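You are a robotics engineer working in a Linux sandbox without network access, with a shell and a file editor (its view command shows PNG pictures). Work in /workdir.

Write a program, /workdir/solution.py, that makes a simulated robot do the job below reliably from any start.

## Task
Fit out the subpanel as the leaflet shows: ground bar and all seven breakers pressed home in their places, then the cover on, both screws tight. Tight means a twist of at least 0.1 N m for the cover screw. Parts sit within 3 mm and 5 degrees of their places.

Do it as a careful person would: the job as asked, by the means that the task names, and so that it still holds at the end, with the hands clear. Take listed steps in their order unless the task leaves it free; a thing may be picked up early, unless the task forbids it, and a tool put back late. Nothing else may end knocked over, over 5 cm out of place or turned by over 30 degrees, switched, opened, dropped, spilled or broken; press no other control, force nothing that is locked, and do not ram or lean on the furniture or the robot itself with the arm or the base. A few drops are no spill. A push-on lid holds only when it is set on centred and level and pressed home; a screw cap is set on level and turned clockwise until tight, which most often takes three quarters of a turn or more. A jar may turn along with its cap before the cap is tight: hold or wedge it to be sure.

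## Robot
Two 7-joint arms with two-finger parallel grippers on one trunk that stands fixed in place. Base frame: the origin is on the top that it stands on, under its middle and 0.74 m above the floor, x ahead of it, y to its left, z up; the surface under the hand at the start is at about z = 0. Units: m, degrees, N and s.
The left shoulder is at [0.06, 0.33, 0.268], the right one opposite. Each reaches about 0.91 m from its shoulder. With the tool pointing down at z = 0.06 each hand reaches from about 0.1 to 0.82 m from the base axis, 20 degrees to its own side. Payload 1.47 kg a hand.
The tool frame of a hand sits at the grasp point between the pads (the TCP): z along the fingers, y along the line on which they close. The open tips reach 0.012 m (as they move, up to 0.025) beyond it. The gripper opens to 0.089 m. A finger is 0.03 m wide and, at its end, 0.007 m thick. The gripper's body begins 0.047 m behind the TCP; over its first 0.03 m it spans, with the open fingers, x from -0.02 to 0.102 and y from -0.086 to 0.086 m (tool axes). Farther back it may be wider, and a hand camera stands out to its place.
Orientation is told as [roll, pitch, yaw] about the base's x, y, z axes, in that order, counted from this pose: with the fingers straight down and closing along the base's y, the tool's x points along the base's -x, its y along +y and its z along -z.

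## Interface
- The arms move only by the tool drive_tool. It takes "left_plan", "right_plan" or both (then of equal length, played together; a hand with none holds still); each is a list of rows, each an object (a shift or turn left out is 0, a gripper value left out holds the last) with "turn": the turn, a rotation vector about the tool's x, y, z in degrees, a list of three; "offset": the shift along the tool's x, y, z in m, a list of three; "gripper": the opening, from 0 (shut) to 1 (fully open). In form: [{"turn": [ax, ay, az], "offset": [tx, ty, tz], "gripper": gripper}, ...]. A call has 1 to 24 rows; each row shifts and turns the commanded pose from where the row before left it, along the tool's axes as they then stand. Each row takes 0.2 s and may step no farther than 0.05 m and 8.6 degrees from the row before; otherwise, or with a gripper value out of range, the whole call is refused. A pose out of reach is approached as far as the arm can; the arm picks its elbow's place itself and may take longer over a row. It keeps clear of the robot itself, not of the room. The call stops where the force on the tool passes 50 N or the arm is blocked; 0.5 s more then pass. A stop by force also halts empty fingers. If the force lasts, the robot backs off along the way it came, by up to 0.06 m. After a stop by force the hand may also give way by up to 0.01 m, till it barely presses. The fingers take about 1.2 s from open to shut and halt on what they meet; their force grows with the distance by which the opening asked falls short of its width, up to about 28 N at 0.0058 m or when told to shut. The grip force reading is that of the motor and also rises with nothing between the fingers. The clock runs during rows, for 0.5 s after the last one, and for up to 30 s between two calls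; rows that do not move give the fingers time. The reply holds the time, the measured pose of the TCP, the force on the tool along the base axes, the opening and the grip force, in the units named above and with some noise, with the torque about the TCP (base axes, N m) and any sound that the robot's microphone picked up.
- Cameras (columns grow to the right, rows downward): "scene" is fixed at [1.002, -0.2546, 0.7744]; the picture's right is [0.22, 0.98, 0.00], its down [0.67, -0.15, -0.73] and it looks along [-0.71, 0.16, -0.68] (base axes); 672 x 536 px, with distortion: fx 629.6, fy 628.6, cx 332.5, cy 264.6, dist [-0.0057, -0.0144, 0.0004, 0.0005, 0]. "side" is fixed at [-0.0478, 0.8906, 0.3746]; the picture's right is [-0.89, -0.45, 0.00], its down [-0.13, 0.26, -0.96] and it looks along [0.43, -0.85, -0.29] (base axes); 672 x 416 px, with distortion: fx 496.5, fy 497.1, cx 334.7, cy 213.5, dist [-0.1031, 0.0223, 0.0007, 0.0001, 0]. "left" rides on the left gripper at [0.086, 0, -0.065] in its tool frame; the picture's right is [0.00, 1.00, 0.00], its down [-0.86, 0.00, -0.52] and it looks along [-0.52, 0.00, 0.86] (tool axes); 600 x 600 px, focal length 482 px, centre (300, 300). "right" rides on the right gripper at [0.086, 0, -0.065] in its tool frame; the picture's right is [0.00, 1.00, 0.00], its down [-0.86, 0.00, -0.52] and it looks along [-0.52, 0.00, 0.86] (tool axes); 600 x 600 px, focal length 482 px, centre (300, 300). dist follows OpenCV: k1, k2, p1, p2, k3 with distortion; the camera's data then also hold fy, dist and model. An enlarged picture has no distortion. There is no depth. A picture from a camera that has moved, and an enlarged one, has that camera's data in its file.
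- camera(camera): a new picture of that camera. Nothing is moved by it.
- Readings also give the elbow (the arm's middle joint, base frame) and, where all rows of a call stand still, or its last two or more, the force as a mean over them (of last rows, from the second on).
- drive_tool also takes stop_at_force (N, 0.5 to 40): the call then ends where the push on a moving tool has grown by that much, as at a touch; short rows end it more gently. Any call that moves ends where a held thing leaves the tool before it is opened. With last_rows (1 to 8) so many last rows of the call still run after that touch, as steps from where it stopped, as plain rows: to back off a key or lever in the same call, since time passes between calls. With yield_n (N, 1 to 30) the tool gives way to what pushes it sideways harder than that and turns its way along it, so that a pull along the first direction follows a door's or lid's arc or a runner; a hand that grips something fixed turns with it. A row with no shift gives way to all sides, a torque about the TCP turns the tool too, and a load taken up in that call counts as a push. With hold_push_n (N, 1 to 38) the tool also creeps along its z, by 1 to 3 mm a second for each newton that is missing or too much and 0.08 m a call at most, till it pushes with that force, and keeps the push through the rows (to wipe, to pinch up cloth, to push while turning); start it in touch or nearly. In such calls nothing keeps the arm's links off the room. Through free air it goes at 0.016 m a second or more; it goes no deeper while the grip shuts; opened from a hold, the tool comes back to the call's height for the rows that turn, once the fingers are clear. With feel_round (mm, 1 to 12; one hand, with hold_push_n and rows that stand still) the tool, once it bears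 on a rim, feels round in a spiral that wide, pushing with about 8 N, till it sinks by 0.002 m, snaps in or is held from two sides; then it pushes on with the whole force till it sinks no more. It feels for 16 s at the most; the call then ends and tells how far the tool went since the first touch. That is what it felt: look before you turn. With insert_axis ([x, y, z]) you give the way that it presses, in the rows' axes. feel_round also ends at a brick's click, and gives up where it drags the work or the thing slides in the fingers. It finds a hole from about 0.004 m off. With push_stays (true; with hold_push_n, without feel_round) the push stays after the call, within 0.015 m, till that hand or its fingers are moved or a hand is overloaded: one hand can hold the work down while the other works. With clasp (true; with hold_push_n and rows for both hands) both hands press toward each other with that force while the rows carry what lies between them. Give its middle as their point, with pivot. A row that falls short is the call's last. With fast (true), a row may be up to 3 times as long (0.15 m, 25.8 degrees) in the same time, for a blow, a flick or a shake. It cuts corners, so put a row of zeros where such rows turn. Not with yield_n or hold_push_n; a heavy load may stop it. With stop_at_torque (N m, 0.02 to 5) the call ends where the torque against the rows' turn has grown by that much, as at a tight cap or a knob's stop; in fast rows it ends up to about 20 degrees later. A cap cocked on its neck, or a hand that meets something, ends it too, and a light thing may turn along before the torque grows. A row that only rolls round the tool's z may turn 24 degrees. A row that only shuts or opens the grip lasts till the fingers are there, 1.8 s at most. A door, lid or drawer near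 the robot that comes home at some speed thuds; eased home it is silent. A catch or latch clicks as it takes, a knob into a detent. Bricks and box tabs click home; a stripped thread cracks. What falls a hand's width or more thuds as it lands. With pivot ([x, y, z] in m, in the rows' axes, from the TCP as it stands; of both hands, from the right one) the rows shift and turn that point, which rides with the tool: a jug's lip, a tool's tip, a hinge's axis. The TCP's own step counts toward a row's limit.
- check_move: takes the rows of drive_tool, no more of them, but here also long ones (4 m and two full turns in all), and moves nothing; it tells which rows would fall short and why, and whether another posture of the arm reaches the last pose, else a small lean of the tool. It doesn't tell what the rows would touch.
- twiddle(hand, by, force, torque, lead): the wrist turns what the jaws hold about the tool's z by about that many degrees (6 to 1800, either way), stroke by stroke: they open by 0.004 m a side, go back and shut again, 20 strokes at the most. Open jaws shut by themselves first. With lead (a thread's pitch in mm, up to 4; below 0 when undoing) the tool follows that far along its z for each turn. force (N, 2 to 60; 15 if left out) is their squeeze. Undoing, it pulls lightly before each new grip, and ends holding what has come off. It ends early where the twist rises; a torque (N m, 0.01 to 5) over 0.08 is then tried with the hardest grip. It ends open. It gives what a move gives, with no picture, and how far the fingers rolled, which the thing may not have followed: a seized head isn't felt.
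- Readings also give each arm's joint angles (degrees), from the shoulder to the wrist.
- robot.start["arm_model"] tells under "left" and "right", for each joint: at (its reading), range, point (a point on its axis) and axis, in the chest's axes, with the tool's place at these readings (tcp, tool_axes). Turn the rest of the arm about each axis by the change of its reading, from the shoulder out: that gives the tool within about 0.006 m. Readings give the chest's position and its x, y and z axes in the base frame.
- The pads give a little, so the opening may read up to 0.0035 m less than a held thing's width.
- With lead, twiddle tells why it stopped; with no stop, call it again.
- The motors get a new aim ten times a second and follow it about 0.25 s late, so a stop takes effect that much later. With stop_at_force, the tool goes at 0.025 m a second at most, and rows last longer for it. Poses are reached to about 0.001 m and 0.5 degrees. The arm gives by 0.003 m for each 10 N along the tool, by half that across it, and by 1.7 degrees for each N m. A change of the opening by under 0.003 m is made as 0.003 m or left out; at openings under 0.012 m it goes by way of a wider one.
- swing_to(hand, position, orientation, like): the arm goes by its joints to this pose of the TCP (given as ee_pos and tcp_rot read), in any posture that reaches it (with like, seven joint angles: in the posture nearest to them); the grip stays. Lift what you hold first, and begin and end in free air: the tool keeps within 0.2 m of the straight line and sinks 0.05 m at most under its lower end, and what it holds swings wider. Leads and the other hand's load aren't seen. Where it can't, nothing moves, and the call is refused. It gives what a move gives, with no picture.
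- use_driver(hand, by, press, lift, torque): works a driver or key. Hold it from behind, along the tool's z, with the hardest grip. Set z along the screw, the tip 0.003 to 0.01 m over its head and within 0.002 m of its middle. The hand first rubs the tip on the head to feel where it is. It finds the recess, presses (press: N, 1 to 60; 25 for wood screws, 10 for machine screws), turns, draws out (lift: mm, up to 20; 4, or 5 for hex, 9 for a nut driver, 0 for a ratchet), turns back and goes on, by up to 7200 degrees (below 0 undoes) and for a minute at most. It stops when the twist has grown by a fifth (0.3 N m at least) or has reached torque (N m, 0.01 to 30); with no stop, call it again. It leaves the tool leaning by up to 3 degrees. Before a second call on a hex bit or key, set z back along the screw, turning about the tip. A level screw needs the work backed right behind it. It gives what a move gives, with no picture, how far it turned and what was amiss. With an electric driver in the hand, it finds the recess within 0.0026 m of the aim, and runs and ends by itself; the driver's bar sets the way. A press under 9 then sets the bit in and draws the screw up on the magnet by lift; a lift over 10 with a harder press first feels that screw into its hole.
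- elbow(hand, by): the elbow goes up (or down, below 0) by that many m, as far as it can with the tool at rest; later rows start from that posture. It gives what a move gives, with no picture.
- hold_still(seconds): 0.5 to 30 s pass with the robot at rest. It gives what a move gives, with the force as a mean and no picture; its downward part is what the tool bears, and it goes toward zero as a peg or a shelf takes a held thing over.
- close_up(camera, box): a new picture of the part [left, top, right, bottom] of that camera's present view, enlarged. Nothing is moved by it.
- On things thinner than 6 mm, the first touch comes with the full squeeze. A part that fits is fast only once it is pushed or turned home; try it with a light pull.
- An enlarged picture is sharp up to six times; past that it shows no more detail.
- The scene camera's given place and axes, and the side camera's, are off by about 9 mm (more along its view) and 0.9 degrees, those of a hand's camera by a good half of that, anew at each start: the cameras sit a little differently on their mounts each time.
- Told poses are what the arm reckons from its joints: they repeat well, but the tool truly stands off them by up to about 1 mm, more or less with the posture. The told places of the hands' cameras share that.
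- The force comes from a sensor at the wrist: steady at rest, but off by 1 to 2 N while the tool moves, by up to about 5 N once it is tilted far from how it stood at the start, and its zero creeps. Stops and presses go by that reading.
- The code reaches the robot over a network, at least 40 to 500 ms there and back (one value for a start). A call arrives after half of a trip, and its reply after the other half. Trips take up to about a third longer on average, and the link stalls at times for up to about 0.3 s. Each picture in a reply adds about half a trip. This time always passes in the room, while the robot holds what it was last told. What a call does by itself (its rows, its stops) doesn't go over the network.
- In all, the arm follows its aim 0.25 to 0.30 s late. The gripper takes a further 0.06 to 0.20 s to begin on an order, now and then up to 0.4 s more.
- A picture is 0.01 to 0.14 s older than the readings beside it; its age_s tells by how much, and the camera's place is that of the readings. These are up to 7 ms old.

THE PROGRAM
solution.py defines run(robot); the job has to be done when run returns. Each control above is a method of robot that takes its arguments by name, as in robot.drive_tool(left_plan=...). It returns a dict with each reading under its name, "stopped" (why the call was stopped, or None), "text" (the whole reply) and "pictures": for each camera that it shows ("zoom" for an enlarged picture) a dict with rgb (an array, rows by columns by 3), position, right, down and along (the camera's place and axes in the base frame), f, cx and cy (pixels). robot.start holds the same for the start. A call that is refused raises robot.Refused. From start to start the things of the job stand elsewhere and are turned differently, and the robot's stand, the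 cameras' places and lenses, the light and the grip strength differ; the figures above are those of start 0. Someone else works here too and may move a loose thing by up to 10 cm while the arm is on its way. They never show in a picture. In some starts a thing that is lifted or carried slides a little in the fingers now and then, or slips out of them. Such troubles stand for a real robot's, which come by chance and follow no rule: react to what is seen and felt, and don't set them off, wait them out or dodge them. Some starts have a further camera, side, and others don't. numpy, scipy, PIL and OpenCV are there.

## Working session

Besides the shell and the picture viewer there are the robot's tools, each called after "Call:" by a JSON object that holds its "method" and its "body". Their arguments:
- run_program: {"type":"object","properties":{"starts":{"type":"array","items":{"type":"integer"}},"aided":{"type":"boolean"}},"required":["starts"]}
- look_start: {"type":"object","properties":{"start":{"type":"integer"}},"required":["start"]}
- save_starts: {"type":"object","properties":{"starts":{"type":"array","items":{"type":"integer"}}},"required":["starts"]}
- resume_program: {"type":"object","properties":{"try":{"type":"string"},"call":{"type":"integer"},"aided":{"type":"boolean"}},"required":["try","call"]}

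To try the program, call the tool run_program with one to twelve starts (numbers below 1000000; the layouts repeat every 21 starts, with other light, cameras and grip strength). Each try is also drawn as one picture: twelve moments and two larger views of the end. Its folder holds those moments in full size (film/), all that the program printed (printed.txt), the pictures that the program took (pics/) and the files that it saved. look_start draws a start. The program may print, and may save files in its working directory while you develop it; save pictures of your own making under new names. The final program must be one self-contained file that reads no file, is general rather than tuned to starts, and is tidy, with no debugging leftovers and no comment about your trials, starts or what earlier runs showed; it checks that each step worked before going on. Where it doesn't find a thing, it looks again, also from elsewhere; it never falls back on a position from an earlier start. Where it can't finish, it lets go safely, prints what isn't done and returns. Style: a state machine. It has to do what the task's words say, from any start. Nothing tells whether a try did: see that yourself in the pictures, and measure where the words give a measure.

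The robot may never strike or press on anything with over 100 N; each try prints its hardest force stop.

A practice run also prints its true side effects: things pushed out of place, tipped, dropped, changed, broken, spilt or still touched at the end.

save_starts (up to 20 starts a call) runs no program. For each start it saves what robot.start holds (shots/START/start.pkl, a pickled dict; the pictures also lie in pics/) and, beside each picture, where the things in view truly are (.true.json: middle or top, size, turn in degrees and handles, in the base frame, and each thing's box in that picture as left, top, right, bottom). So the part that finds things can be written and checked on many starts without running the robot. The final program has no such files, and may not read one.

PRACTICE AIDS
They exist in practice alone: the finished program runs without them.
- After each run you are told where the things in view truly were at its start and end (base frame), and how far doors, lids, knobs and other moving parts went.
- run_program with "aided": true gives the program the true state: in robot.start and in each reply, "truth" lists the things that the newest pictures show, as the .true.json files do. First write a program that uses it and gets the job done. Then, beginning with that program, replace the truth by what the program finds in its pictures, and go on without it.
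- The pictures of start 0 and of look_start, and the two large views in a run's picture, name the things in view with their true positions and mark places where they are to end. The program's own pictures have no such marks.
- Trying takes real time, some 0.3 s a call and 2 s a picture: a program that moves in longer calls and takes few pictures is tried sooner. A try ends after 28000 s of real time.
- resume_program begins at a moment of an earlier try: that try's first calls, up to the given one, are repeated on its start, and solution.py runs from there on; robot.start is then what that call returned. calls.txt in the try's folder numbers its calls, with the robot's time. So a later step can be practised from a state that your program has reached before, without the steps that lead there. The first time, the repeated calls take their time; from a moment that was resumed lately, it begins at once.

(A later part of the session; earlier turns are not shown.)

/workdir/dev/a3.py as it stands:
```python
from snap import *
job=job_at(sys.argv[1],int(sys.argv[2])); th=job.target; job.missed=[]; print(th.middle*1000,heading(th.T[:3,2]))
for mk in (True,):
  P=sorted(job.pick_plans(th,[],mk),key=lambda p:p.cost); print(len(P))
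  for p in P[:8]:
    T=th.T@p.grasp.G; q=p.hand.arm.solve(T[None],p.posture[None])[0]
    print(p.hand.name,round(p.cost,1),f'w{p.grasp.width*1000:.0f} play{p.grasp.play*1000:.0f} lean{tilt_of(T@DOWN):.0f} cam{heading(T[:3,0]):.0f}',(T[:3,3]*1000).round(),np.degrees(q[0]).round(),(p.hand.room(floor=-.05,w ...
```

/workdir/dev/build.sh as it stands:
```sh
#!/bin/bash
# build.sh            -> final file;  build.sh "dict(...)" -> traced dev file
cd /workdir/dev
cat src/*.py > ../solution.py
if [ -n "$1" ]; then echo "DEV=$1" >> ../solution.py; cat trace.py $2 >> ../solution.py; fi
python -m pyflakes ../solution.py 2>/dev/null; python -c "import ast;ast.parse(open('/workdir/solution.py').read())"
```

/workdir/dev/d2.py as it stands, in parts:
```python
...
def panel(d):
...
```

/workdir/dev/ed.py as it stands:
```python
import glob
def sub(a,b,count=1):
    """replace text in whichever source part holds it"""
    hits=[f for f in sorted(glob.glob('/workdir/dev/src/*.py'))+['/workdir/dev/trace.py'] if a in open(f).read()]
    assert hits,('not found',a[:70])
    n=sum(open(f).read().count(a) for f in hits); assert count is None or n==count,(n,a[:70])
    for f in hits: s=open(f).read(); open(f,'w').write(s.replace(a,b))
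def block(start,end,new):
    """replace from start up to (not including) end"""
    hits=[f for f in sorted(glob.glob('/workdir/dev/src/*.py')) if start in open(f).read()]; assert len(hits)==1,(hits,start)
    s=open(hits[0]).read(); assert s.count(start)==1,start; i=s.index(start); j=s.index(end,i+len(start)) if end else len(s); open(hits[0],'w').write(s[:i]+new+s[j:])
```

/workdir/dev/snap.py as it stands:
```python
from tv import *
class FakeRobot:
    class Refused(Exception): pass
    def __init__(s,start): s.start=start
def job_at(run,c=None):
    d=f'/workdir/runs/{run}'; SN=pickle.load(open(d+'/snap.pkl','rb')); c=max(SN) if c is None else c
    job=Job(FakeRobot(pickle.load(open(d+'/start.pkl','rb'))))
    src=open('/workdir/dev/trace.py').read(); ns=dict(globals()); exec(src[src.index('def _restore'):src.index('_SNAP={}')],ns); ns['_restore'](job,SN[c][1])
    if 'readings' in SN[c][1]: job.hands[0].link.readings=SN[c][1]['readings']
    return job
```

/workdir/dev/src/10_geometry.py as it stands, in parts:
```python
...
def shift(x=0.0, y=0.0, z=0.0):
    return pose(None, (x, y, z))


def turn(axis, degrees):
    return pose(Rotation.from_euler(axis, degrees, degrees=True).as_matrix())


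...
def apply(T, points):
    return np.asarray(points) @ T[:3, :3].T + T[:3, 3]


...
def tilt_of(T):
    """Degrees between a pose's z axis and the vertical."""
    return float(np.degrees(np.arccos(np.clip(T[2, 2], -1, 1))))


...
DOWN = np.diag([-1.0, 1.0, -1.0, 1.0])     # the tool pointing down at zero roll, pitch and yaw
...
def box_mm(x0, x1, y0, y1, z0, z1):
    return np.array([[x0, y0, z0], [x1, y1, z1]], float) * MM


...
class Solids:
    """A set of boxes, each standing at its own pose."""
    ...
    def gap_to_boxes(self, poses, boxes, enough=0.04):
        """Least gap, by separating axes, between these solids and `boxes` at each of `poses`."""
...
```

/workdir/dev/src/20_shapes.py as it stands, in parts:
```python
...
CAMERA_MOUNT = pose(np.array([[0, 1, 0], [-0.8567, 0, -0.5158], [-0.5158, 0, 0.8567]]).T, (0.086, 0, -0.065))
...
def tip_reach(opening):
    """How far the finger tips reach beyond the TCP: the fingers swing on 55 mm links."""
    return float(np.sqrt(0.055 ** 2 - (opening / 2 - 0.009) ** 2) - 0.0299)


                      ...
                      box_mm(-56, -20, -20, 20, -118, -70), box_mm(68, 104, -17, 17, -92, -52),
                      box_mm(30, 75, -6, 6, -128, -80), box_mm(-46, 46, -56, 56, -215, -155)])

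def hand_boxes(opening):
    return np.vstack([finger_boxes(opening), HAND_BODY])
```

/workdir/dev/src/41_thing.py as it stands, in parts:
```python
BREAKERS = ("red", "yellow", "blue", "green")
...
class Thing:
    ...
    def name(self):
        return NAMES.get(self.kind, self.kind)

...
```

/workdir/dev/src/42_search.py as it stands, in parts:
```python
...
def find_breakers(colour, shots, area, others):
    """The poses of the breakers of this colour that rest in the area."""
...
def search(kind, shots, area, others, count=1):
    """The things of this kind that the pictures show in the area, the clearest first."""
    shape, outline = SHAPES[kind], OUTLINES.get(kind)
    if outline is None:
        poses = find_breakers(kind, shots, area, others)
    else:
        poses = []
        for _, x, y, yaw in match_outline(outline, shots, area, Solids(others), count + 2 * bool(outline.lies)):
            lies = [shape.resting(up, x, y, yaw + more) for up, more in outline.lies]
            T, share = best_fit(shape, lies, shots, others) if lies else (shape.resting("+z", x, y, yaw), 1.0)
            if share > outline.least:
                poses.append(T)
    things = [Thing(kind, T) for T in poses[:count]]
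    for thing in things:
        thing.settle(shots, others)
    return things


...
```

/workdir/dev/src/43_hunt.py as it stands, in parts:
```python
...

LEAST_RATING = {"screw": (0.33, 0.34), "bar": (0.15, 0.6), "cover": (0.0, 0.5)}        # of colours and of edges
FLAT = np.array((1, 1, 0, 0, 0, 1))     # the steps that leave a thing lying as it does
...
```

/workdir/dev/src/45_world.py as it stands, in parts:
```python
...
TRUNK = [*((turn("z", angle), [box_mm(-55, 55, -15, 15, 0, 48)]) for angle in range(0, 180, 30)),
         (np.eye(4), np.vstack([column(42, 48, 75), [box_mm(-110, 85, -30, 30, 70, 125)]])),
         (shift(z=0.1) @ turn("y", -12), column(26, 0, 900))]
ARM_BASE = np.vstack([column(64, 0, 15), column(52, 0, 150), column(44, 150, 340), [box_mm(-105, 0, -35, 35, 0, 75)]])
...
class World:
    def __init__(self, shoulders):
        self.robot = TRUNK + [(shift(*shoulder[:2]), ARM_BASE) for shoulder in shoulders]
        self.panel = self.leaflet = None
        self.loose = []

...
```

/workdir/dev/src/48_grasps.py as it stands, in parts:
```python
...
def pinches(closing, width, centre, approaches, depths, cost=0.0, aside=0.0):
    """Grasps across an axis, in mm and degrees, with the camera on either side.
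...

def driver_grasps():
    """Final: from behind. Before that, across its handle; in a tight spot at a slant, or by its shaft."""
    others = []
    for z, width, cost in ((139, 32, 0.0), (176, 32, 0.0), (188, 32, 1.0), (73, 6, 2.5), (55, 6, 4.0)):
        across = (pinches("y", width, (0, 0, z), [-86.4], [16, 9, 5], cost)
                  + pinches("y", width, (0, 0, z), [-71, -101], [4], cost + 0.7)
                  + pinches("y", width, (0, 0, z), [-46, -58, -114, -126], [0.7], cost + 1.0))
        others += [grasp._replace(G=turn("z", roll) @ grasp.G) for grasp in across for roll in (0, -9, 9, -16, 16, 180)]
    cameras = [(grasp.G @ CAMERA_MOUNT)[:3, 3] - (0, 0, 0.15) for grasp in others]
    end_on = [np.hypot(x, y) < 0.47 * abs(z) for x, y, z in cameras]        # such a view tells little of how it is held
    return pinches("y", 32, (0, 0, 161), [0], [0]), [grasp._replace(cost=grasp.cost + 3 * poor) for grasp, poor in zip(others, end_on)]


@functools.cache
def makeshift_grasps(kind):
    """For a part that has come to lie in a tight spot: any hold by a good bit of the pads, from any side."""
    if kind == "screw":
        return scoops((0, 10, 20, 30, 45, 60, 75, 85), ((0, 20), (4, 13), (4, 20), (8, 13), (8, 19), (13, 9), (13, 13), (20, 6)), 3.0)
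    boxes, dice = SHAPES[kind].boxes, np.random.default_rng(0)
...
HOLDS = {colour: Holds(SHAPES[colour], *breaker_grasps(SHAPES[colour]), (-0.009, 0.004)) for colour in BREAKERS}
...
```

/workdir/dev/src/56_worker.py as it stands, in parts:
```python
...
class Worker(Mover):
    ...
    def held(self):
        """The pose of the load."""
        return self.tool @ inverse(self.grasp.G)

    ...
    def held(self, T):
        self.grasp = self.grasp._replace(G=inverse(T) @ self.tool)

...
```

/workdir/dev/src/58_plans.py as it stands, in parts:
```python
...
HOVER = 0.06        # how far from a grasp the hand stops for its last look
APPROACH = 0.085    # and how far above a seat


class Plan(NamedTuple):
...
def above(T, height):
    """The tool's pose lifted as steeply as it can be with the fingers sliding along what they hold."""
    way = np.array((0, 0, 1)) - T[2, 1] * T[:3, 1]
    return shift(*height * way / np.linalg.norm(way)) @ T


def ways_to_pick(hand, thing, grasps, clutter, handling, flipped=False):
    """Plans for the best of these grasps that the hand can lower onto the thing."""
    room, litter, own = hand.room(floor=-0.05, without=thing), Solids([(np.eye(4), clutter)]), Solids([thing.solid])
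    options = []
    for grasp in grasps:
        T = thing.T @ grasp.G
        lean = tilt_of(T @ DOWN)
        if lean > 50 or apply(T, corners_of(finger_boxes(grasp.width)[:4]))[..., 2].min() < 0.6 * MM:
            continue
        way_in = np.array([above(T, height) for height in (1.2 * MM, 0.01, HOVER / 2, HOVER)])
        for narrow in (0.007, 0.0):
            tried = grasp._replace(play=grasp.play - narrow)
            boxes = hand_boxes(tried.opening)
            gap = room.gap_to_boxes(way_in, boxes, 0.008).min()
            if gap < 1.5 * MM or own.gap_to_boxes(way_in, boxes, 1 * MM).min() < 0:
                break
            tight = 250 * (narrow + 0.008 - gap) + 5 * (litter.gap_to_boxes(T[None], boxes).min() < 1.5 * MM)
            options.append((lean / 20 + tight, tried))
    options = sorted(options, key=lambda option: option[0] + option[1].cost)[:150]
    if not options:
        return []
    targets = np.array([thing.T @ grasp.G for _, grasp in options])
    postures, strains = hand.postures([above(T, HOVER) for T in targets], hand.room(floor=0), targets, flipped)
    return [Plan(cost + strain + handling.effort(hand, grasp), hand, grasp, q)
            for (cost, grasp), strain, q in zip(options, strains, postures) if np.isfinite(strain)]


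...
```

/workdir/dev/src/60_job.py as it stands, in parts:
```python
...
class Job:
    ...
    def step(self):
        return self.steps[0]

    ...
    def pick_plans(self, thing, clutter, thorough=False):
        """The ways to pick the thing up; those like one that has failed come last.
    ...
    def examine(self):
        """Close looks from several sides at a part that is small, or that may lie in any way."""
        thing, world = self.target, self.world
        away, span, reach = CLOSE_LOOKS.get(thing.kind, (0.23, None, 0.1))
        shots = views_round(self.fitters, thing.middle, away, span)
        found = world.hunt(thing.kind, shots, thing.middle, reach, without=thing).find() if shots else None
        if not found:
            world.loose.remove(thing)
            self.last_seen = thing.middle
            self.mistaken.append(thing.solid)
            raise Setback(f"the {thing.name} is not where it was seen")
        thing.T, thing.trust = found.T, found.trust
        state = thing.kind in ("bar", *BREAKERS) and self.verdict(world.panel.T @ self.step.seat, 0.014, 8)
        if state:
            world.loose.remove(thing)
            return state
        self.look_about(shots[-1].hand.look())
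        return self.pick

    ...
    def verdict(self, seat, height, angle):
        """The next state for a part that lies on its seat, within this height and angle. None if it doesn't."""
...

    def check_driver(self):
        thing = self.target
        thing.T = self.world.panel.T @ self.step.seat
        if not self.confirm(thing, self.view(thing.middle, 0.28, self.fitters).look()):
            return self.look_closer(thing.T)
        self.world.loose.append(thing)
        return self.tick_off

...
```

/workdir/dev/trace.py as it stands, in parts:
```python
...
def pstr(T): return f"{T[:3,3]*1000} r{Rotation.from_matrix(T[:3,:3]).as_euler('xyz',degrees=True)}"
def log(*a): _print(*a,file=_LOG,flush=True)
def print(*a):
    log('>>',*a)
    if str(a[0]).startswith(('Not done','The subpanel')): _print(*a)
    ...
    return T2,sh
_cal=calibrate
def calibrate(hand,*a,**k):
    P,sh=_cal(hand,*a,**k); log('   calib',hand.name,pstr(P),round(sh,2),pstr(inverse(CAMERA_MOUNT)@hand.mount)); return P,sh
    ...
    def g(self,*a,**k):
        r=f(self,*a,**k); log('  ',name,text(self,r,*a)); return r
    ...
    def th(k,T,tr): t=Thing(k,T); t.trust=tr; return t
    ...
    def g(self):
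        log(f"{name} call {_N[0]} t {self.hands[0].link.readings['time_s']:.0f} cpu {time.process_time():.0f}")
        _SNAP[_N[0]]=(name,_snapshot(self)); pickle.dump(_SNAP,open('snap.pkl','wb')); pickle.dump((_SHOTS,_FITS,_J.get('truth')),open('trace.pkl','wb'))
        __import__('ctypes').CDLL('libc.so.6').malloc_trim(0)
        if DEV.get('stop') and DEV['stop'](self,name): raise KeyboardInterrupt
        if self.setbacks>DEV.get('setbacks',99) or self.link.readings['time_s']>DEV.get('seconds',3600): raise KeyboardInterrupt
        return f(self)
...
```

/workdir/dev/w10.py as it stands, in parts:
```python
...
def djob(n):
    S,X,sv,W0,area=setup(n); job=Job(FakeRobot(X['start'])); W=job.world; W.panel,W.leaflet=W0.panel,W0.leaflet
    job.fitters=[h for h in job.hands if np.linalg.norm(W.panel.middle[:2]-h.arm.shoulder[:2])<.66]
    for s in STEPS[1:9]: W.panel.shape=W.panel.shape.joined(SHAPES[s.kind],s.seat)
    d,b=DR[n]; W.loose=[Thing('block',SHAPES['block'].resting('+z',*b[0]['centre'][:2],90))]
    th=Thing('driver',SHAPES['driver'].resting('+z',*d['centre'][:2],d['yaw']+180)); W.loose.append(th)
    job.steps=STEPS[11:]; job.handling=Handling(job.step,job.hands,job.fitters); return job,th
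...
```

View /workdir/v/a.png

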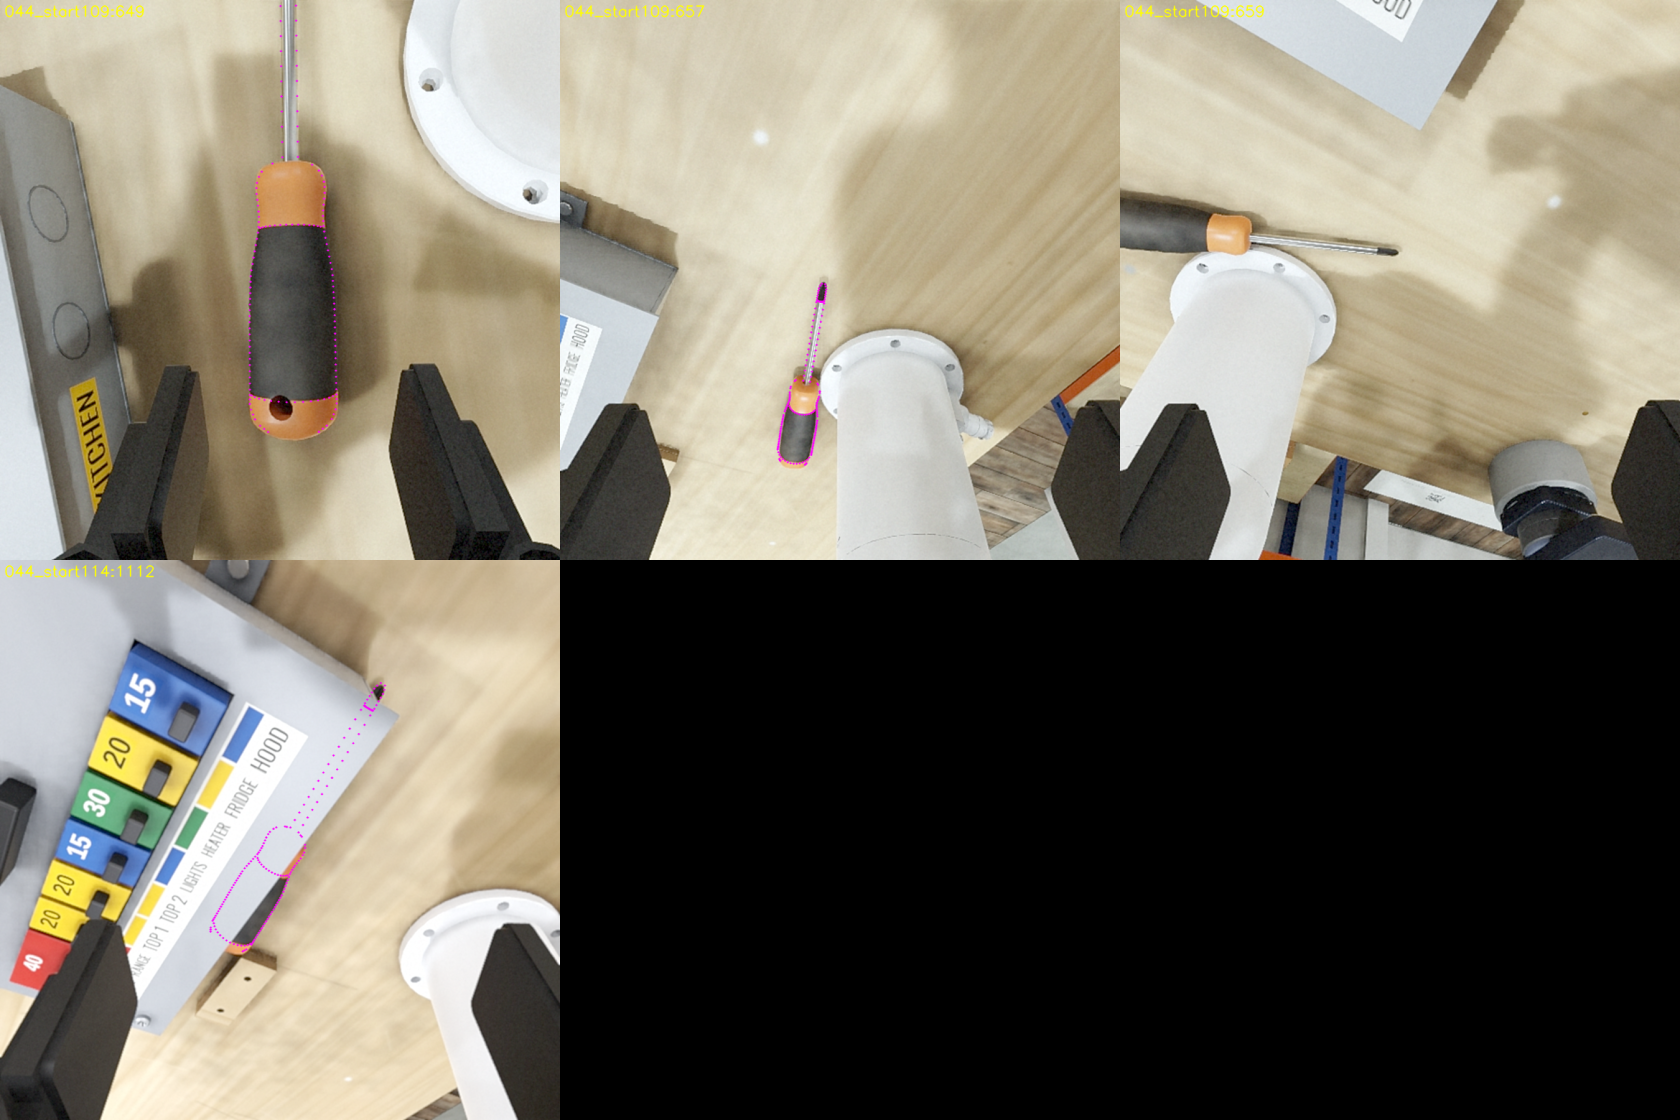

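```bash
cd /workdir/dev; sed -n 1,82p src/59_survey.py; grep -h "swing off" ../runs/04[124]*/log.txt | awk '{$1="";$2="";print}' | cut -c1-120 | head -40
```

```text
# ------------------------------------------------------------------------------------------------
# Looking round
# ------------------------------------------------------------------------------------------------

def go_and_see(hands, target, away, **options):
    """Bring the camera that gets there best to a view of the target. Gives its hand, or None."""
    for hand in hands:
        if hand.opening < 0.07:
            hand.grip(OPEN)
    views = [(*hand.viewpoint(np.asarray(target, float), away, **options), hand) for hand in hands]
    for cost, posture, hand in sorted(views, key=lambda view: view[0]):
        with contextlib.suppress(Refusal):
            if np.isfinite(cost):
                hand.travel(posture)
                return hand
    return None


def view_of(hands, target, away, **options):
    """The same, from farther off if need be."""
    return go_and_see(hands, target, away, **options) or go_and_see(hands, target, away + 0.1, **options)


def views_round(hands, target, away, span=None):
    """Up to three pictures of a place from well apart; with a `span`, enlarged to that width."""
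    shots, yaws = [], np.arange(0, 360, 30)
    for slanting in (True, True, True, False):
        options = {"slants": (25, 15, 35), "yaws": yaws} if slanting else {"slants": (0, -15, 45)}
        hand = len(shots) < 3 and view_of(hands, target, away, **options)
        if hand:
            shots.append(hand.look(target, span) if span else hand.look())
            yaws = yaws[np.cos(np.radians(yaws + 90 - heading(hand.tool[:3, 1]))) < 0.3]
    return shots


class Survey:
    """Pictures of the work area, each taken where most is still unseen, beginning near `first`."""

    def __init__(self, world, hands, first=None):
        self.world, self.hands, self.shots = world, hands, []
        low, high = world.work_area()
        grid = np.mgrid[low[0]:high[0]:0.03, low[1]:high[1]:0.03].reshape(2, -1).T
        self.points = np.c_[grid, np.full(len(grid), 4 * MM)]
        self.near = np.abs(grid[:, None] - grid).max(-1) < 0.2
        self.need = np.ones(len(grid))
        if first is not None:
            self.need += 20 * (np.linalg.norm(grid - first[:2], axis=1) < 0.13)

    def extend(self):
        """Take the next picture. False once there is no more to see."""
        blockers = Solids(self.world.blockers())
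        above = self.points + np.arange(0, 0.27, 0.03)[:, None, None] * (0, 0, 1)
        self.need[blockers.gap_to_points(above).min(0) < 8 * MM] = 0
        while True:
            gain = self.near @ self.need
            if gain.max() < 6:
                return False
            group = self.near[gain.argmax()] & (self.need > 0)
            target = np.average(self.points[group], axis=0, weights=self.need[group])
            self.need[group] *= 0.4
            hand = go_and_see(self.hands, target, 0.45, wanted=self.points[group])
            if hand:
                self.shots.append(hand.look())
                self.need[self.shots[-1].sees(self.points, blockers, 25)] = 0
                return True


CALIBRATION_VIEWS = (((0, 0, 0), 0.40, 180, 0), ((0, -0.07, 0), 0.36, 200, -10), ((-0.015, 0.06, 0), 0.34, 180, 25),
                     ((0, 0, 0), 0.36, 90, -5), ((0, 0, 0), 0.34, -100, 35))       # target, distance, yaw, slant


def views_of_panel(hand):
    """Pictures of the panel from different sides, slants and distances."""
    panel, shots = hand.world.panel.T, []
    ahead = heading(panel[:3, 3] - hand.arm.shoulder)
    for target, away, yaw, slant in CALIBRATION_VIEWS:
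        if go_and_see([hand], apply(panel, target), away, slants=slant + np.array([0, 12, -12, 24]),
                      yaws=ahead + yaw + np.array([0, 15, -15])):
            shots.append(hand.look())
    return shots


  right [ 54. 1. -8. 116. 31. 47. 22.] [-26. 0. 27. -0. -1. -0. 1.]
  right [ 69. -64. 17. 141. -107. 47. 0.] [-33. -10. 4. -2. 8. -29. 9.]
  left [ 43. -1. -1. 109. -10. 42. 18.] [-33. -0. 33. -0. 1. 0. -1.]
  right [ 66. -32. -29. 156. 71. 42. -47.] [-46. 4. 40. -1. 12. 20. -5.]
  left [ 16. 23. -3. 119. 78. 83. 7.] [-27. 3. 31. 1. -8. -10. 3.]
  left [ 72. -78. -27. 134. -41. 75. -106.] [-51. 19. 14. 3. 49. -14. -41.]
  right [68. 46. -0. 65. 0. 69. 68.] [-16. 4. 28. -1. -22. 3. 10.]
  left [ 61. -67. 49. 167. -139. -31. 8.] [ 11. 15. 6. -4. -29. 7. 40.]
  left [ 61. -67. 49. 167. -139. -31. 8.] [ 11. 15. 6. -4. -29. 6. 40.]
  left [108. -61. 36. 147. -72. 24. -25.] [-62. 115. 113. 1. -44. 84. -5.]
  left [ 42. -1. -1. 110. -9. 41. 16.] [-30. -0. 30. 0. 1. -1. -1.]
  left [ 43. -1. -1. 109. -9. 42. 18.] [-32. -0. 31. 0. 1. -0. -1.]
  left [ 46. -0. -0. 116. -5. 61. 48.] [-31. -0. 30. -0. 0. 0. -1.]
  left [ 52. 0. 0. 115. 4. 60. -40.] [-33. 0. 33. -0. -1. 0. 0.]
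  left [ 49. 1. -0. 114. -5. 61. 51.] [-31. 0. 31. 0. -0. -0. 0.]
  left [ 7. 1. -0. 133. 56. 93. -69.] [ 34. 0. -34. -0. 0. 1. -0.]
  left [106. -70. -30. 105. 11. 35. 12.] [-69. 36. 0. -6. 78. 46. -34.]
  left [128. -69. 30. 131. 5. 47. -64.] [-80. 116. 144. -7. -79. 48. 53.]
  left [140. -68. 18. 133. -4. 80. -60.] [-80. 128. 153. -7. -49. 43. 58.]
  right [ 63. -52. -14. 116. -3. 31. 73.] [ 69. 12. -4. -42. 112. -103. -144.]
  left [ 3. -58. 15. 113. 21. 97. 14.] [ 85. 35. -27. -27. 136. -191. -132.]
  left [ 107. -52. 6. 110. 96. -38. -102.] [ -84. 3. -12. 0. -184. -10. 219.]
  left [ 43. -1. -1. 109. -10. 42. 18.] [-32. 0. 32. -0. 0. -0. 0.]
  left [ 25. -62. -0. 164. 7. 92. -156.] [ 46. -14. -35. -1. -26. 5. 38.]
  left [-119. -48. 54. 171. 48. 96. 156.] [ 39. 15. -43. 3. -18. -19. 19.]
  left [ -9. 16. -2. 108. 62. 124. 61.] [-33. 4. 38. 1. -6. -8. 5.]
  left [ -32. 14. 40. 142. 76. 126. -149.] [ 43. -3. -44. -1. 3. 8. -2.]
  left [-116. -52. 50. 168. 47. 103. 160.] [ 52. 16. -49. 2. -16. -21. 16.]
  left [-75. -22. -16. 125. 4. 78. -70.] [ 40. -12. -30. -0. -18. 2. 17.]
  right [-10. -71. 14. 135. -1. 81. 3.] [ 50. 7. -13. -2. -31. 13. 35.]
  right [121. 8. -40. 135. 0. 22. 165.] [-139. -52. 135. -5. 63. 21. -43.]
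```

```bash
cd /workdir/dev; cat > e23.py <<'E'
from ed import *
sub('box_mm(-46, 46, -56, 56, -215, -155)','box_mm(-40, 40, -42, 42, -215, -155)')
block('def driver_grasps():','@functools.cache\ndef makeshift','''def driver_grasps():
    """Final: from behind. Before that, across its handle; in a tight spot at a slant, or by its shaft.

    It slips out of a shallow hold, and a camera that sees it end on tells little of how it is held.
    """
    others = []
    for z, width, depths, cost in ((139, 32, (16, 9, 6, 3.5), 0), (176, 32, (16, 9, 6, 3.5), 0), (73, 6, (5, 2.5), 1), (55, 6, (5, 2.5), 2.5)):
        for depth, slant in itertools.product(depths, (0, -15, 15, -28, 28, -40, 40)):
            if depth > 9 and slant:
                continue
            for grasp in pinches("y", width, (0, 0, z), [slant - 86.4], [depth], cost + abs(slant) / 40 + 0.4 * max(9 - depth, 0)):
                x, _, along = (grasp.G @ CAMERA_MOUNT)[:3, 3] - (0, 0, 0.15)
                grasp = grasp._replace(cost=grasp.cost + 3 * (abs(x) < 0.47 * abs(along)))
                others += [grasp._replace(G=turn("z", roll) @ grasp.G) for roll in (0, -5, 5, -10, 10, -16, 16, 180)]
    return pinches("y", 32, (0, 0, 161), [0], [0]), others


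''')
sub('''        self.robot = TRUNK + [(shift(*shoulder[:2]), ARM_BASE) for shoulder in shoulders]
''','''        self.bases = [(shift(*shoulder[:2]), ARM_BASE) for shoulder in shoulders]
        self.robot = TRUNK + self.bases
''')
sub('''    options = []
    for grasp in grasps:
        T = thing.T @ grasp.G''','''    bases, options = Solids(hand.world.bases), []
    for grasp in grasps:
        T = thing.T @ grasp.G''')
sub('''            options.append((lean / 20 + tight, tried))
    options = sorted(options, key=lambda option: option[0] + option[1].cost)[:150]
''','''            guarded = 120 * (GUARD - bases.gap_to_boxes(way_in, boxes, GUARD).min())
            options.append((lean / 20 + tight + guarded, tried))
    options = sorted(options, key=lambda option: option[0] + option[1].cost)[:300]
''')
sub('''APPROACH = 0.085    # and how far above a seat
''','''APPROACH = 0.085    # and how far above a seat
GUARD = 0.024       # nearer than this to an arm's base, the robot may refuse to go on
''')
sub('''    if outline is None:
        poses = find_breakers(kind, shots, area, others)
    else:
        poses = []
''','''    poses = find_breakers(kind, shots, area, others) if kind in BREAKERS else []
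    if outline:
''')
sub('"cover": (0.0, 0.5)}','"cover": (0.0, 0.5), "driver": (0.3, 0.55)}')
sub('''        state = thing.kind in ("bar", *BREAKERS) and self.verdict(''','''        if self.step.action == "put_back" and self.is_back(thing):
            return self.tick_off
        state = thing.kind in ("bar", *BREAKERS) and self.verdict(''')
sub('''    def check_driver(self):
''','''    def is_back(self, driver):
        place = self.world.panel.T @ self.step.seat
        moved = np.linalg.norm(driver.middle - apply(place, driver.shape.middle))
        return moved < 0.04 and driver.T[:3, 2] @ place[:3, 2] > np.cos(np.radians(22))

    def check_driver(self):
''')
sub('''_cal=calibrate
''','''_cheapest=cheapest
def cheapest(plans,what):
    p=_cheapest(plans,what)
    if what.startswith('pick'): log(f'   plan {what} {p.hand.name} cost {p.cost:.1f} w{p.grasp.width*1000:.0f}+{p.grasp.play*1000:.0f} G {pstr(p.grasp.G)} q{np.degrees(p.posture).round()}')
    return p
_cal=calibrate
''')
E
python e23.py; ./build.sh; cat > a5.py <<'E'
from w10 import *
def ang(g):
    c=(g.G@CAMERA_MOUNT)[:3,3]; return np.degrees(np.arccos(abs((np.array((0,0,.15))-c)[2])/np.linalg.norm(np.array((0,0,.15))-c)))
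def desc(th,p):
    tip=apply(p.grasp.G,(0,0,tip_reach(p.grasp.width)))*1000; a=p.grasp.G[:3,2]; T=th.T@p.grasp.G
    way=np.array([above(T,h) for h in (0,.03,.06,.08)])
    return f"{p.hand.name[0]} {p.cost:4.1f} z{tip[2]:.0f} d{np.hypot(*tip[:2])/np.hypot(*a[:2]):.1f} sl{np.degrees(np.arcsin(a[2])):.0f} lean{tilt_of(T@DOWN):.0f} v{ang(p.grasp):.0f} g{Solids(p.hand.world.bases).gap_to_boxes(way,hand_boxes(p.grasp.opening)).min()*1000:.0f} {'F' if p.posture[5]<0 else ''}"
print(len(HOLDS['driver'].others))
for n in [int(a) for a in sys.argv[1:]]:
    t=time.time(); job,th=djob(n); P=sorted(job.pick_plans(th,[],True),key=lambda p:p.cost); D=list(dict.fromkeys(desc(th,p)[7:] for p in P[:12]))
    print(n,(th.middle*1000).round()[:2],desc(th,P[0]) if P else None,np.degrees(P[0].posture).round() if P else '','|',' | '.join(D[1:3]),f'{time.time()-t:.0f}s',flush=True)
E
(python a5.py 2 4 5 6 8 9 0 1 3 7 > /tmp/o1 2>&1 &  python a5.py 15 16 17 18 20 10 11 12 13 14 19 > /tmp/o2 2>&1; wait); cat /tmp/o1 /tmp/o2; python a3.py 044_start108 623
```

```text
1040
2 [217. 289.] l 10.4 z73 d5.0 sl-4 lean5 v30 g38 F [ -39.  -38.   45.  167. -141.  -44.   57.] | z73 d5.0 sl-4 lean5 v80 g38 F | z73 d5.0 sl-4 lean10 v30 g19 F 23s
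4 [172. 348.] l  6.9 z175 d9.0 sl-4 lean0 v57 g21 F [-105.  -35.   48.  164. -144.  -47.   -8.] | z175 d9.0 sl-4 lean0 v33 g21 F | z175 d16.0 sl-4 lean0 v55 g21 F 47s
5 [211. 378.] l  6.9 z175 d9.0 sl-4 lean10 v57 g38 F [-120.  -33.   46.  167. -132.  -47.  -25.] | z175 d9.0 sl-4 lean10 v33 g38 F | z175 d9.0 sl-4 lean5 v57 g40 F 32s
6 [201. 297.] l  8.9 z175 d9.0 sl-4 lean5 v57 g18 F [ -87.  -41.   42.  170. -138.  -49.   -1.] | z175 d9.0 sl-4 lean5 v33 g18 F | z73 d5.0 sl-4 lean0 v30 g34 F 47s
8 [174. 249.] l  8.0 z73 d5.0 sl-4 lean16 v80 g40  [-17. -56.  54. 169.  46.  78.  81.] | z73 d5.0 sl-4 lean16 v30 g40  | z74 d5.0 sl11 lean16 v85 g40  73s
9 [206. 282.] l  9.2 z175 d9.0 sl-4 lean0 v57 g24 F [ -79.  -38.   46.  166. -143.  -48.   28.] | z175 d9.0 sl-4 lean0 v33 g24 F | z176 d6.0 sl-4 lean0 v58 g21 F 41s
0 [ 215. -126.] l  2.3 z138 d9.0 sl-4 lean10 v43 g40  [ 77.   8.  -1. 133. -15.  40.  11.] | z138 d9.0 sl-4 lean5 v43 g40  | z139 d6.0 sl-4 lean10 v44 g40  41s
1 [206. 143.] r  2.8 z138 d9.0 sl-4 lean5 v43 g40  [ 78.  17.  -0. 120.  -6.  39. 142.] | z138 d9.0 sl-4 lean10 v43 g40  | z138 d9.0 sl-4 lean0 v43 g40  39s
3 [ 215. -102.] l  4.4 z139 d6.0 sl-4 lean16 v44 g40  [ 77.   1.  -2. 143. -28.  33.   1.] | z139 d3.5 sl-4 lean16 v45 g40  | z73 d5.0 sl-4 lean10 v30 g40  13s
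7 [ 218. -115.] l  4.5 z139 d6.0 sl-4 lean16 v44 g40  [ 78.   3.  -2. 140. -27.  34.   3.] | z139 d3.5 sl-4 lean16 v45 g40  | z73 d5.0 sl-4 lean10 v30 g40  13s
1040
15 [220. 366.] l  8.3 z175 d9.0 sl-4 lean16 v57 g23 F [-124.  -37.   41.  173. -125.  -51.  -40.] | z175 d9.0 sl-4 lean16 v33 g23 F | z175 d9.0 sl-4 lean10 v57 g29 F 21s
16 [159.  99.] l  6.4 z73 d5.0 sl-4 lean0 v30 g40  [ 68. -24.   0. 165.  -0.  38. -15.] | z178 d9.0 sl11 lean16 v40 g40  | z73 d5.0 sl-4 lean5 v30 g40  88s
17 [147. 451.] l  4.6 z175 d9.0 sl-4 lean16 v33 g40  [-48. -29.  -2. 168. -17.  52.  51.] | z175 d9.0 sl-4 lean10 v33 g40  | z175 d9.0 sl-4 lean5 v33 g40  23s
18 [176. 396.] l  6.8 z174 d6.0 sl-19 lean22 v75 g37  [-102.  -40.   39.  168.   40.   70.  149.] | z174 d6.0 sl-19 lean18 v75 g37  | z175 d9.0 sl-4 lean10 v33 g40 F 50s
20 [160. 196.] r  5.3 z73 d5.0 sl-4 lean16 v80 g40  [ 70.  22.   0. 112.  19.  53. -33.] | z73 d5.0 sl-4 lean10 v80 g40  | z73 d5.0 sl-4 lean10 v30 g40  30s
10 [220. -46.] l  4.1 z139 d6.0 sl-4 lean16 v44 g40  [ 76.  -7.  -3. 151. -28.  35.   9.] | z175 d9.0 sl-4 lean16 v33 g40  | z175 d9.0 sl-4 lean16 v57 g40  21s
11 [ 223. -119.] l  4.6 z139 d6.0 sl-4 lean16 v44 g40  [ 78.   5.  -2. 138. -26.  37.   7.] | z139 d3.5 sl-4 lean16 v45 g40  | z175 d9.0 sl-4 lean16 v57 g40  11s
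12 [ 164. -135.] l  1.7 z138 d9.0 sl-4 lean0 v43 g40  [ 75.   8.   0. 133.  -0.  40. -32.] | z138 d9.0 sl-4 lean5 v43 g40  | z138 d9.0 sl-4 lean10 v43 g40  36s
13 [195. -36.] r  2.0 z138 d9.0 sl-4 lean5 v43 g40  [ 71.  -9.  -1. 153.  -9.  35. -12.] | z138 d9.0 sl-4 lean0 v43 g40  | z138 d9.0 sl-4 lean10 v43 g40  35s
14 [ 215. -147.] l  2.5 z138 d9.0 sl-4 lean10 v43 g40  [ 77.  10.  -1. 130. -16.  39.   3.] | z138 d9.0 sl-4 lean5 v43 g40  | z139 d6.0 sl-4 lean10 v44 g40  29s
19 [178.  99.] r  2.0 z138 d9.0 sl-4 lean5 v43 g40  [ 78.  14.  -0. 125.  -7.  42.   5.] | z138 d9.0 sl-4 lean0 v43 g40  | z138 d9.0 sl-4 lean10 v43 g40  25s
[21.5  77.81  4.25] -66.41542604790921
54
right 12.2 w23 play14 lean13 cam69 [23. 82. 29.] [ 37.  31.  56. 128. -27.  49.  44.] 8.0 [26.]
right 12.4 w19 play14 lean13 cam84 [22. 82. 29.] [ 39.  32.  56. 127. -30.  52.  33.] 9.0 [20.]
right 12.5 w19 play14 lean8 cam84 [22. 85. 28.] [ 39.  28.  55. 131. -32.  45.  34.] 8.0 [11.]
right 13.0 w23 play14 lean8 cam69 [24. 85. 28.] [ 38.  28.  55. 132. -29.  43.  46.] 5.0 [16.]
right 13.1 w25 play14 lean13 cam54 [24. 81. 29.] [ 36.  30.  56. 131. -23.  45.  55.] 4.0 [30.]
right 13.2 w23 play14 lean13 cam69 [22. 78. 29.] [ 37.  30.  56. 129. -27.  49.  44.] 4.0 [23.]
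right 13.2 w16 play14 lean13 cam94 [21. 82. 29.] [ 41.  32.  56. 127. -33.  53.  26.] 5.0 [16.]
right 13.3 w19 play14 lean13 cam84 [22. 78. 29.] [ 39.  31.  56. 128. -30.  51.  33.] 5.0 [18.]
```

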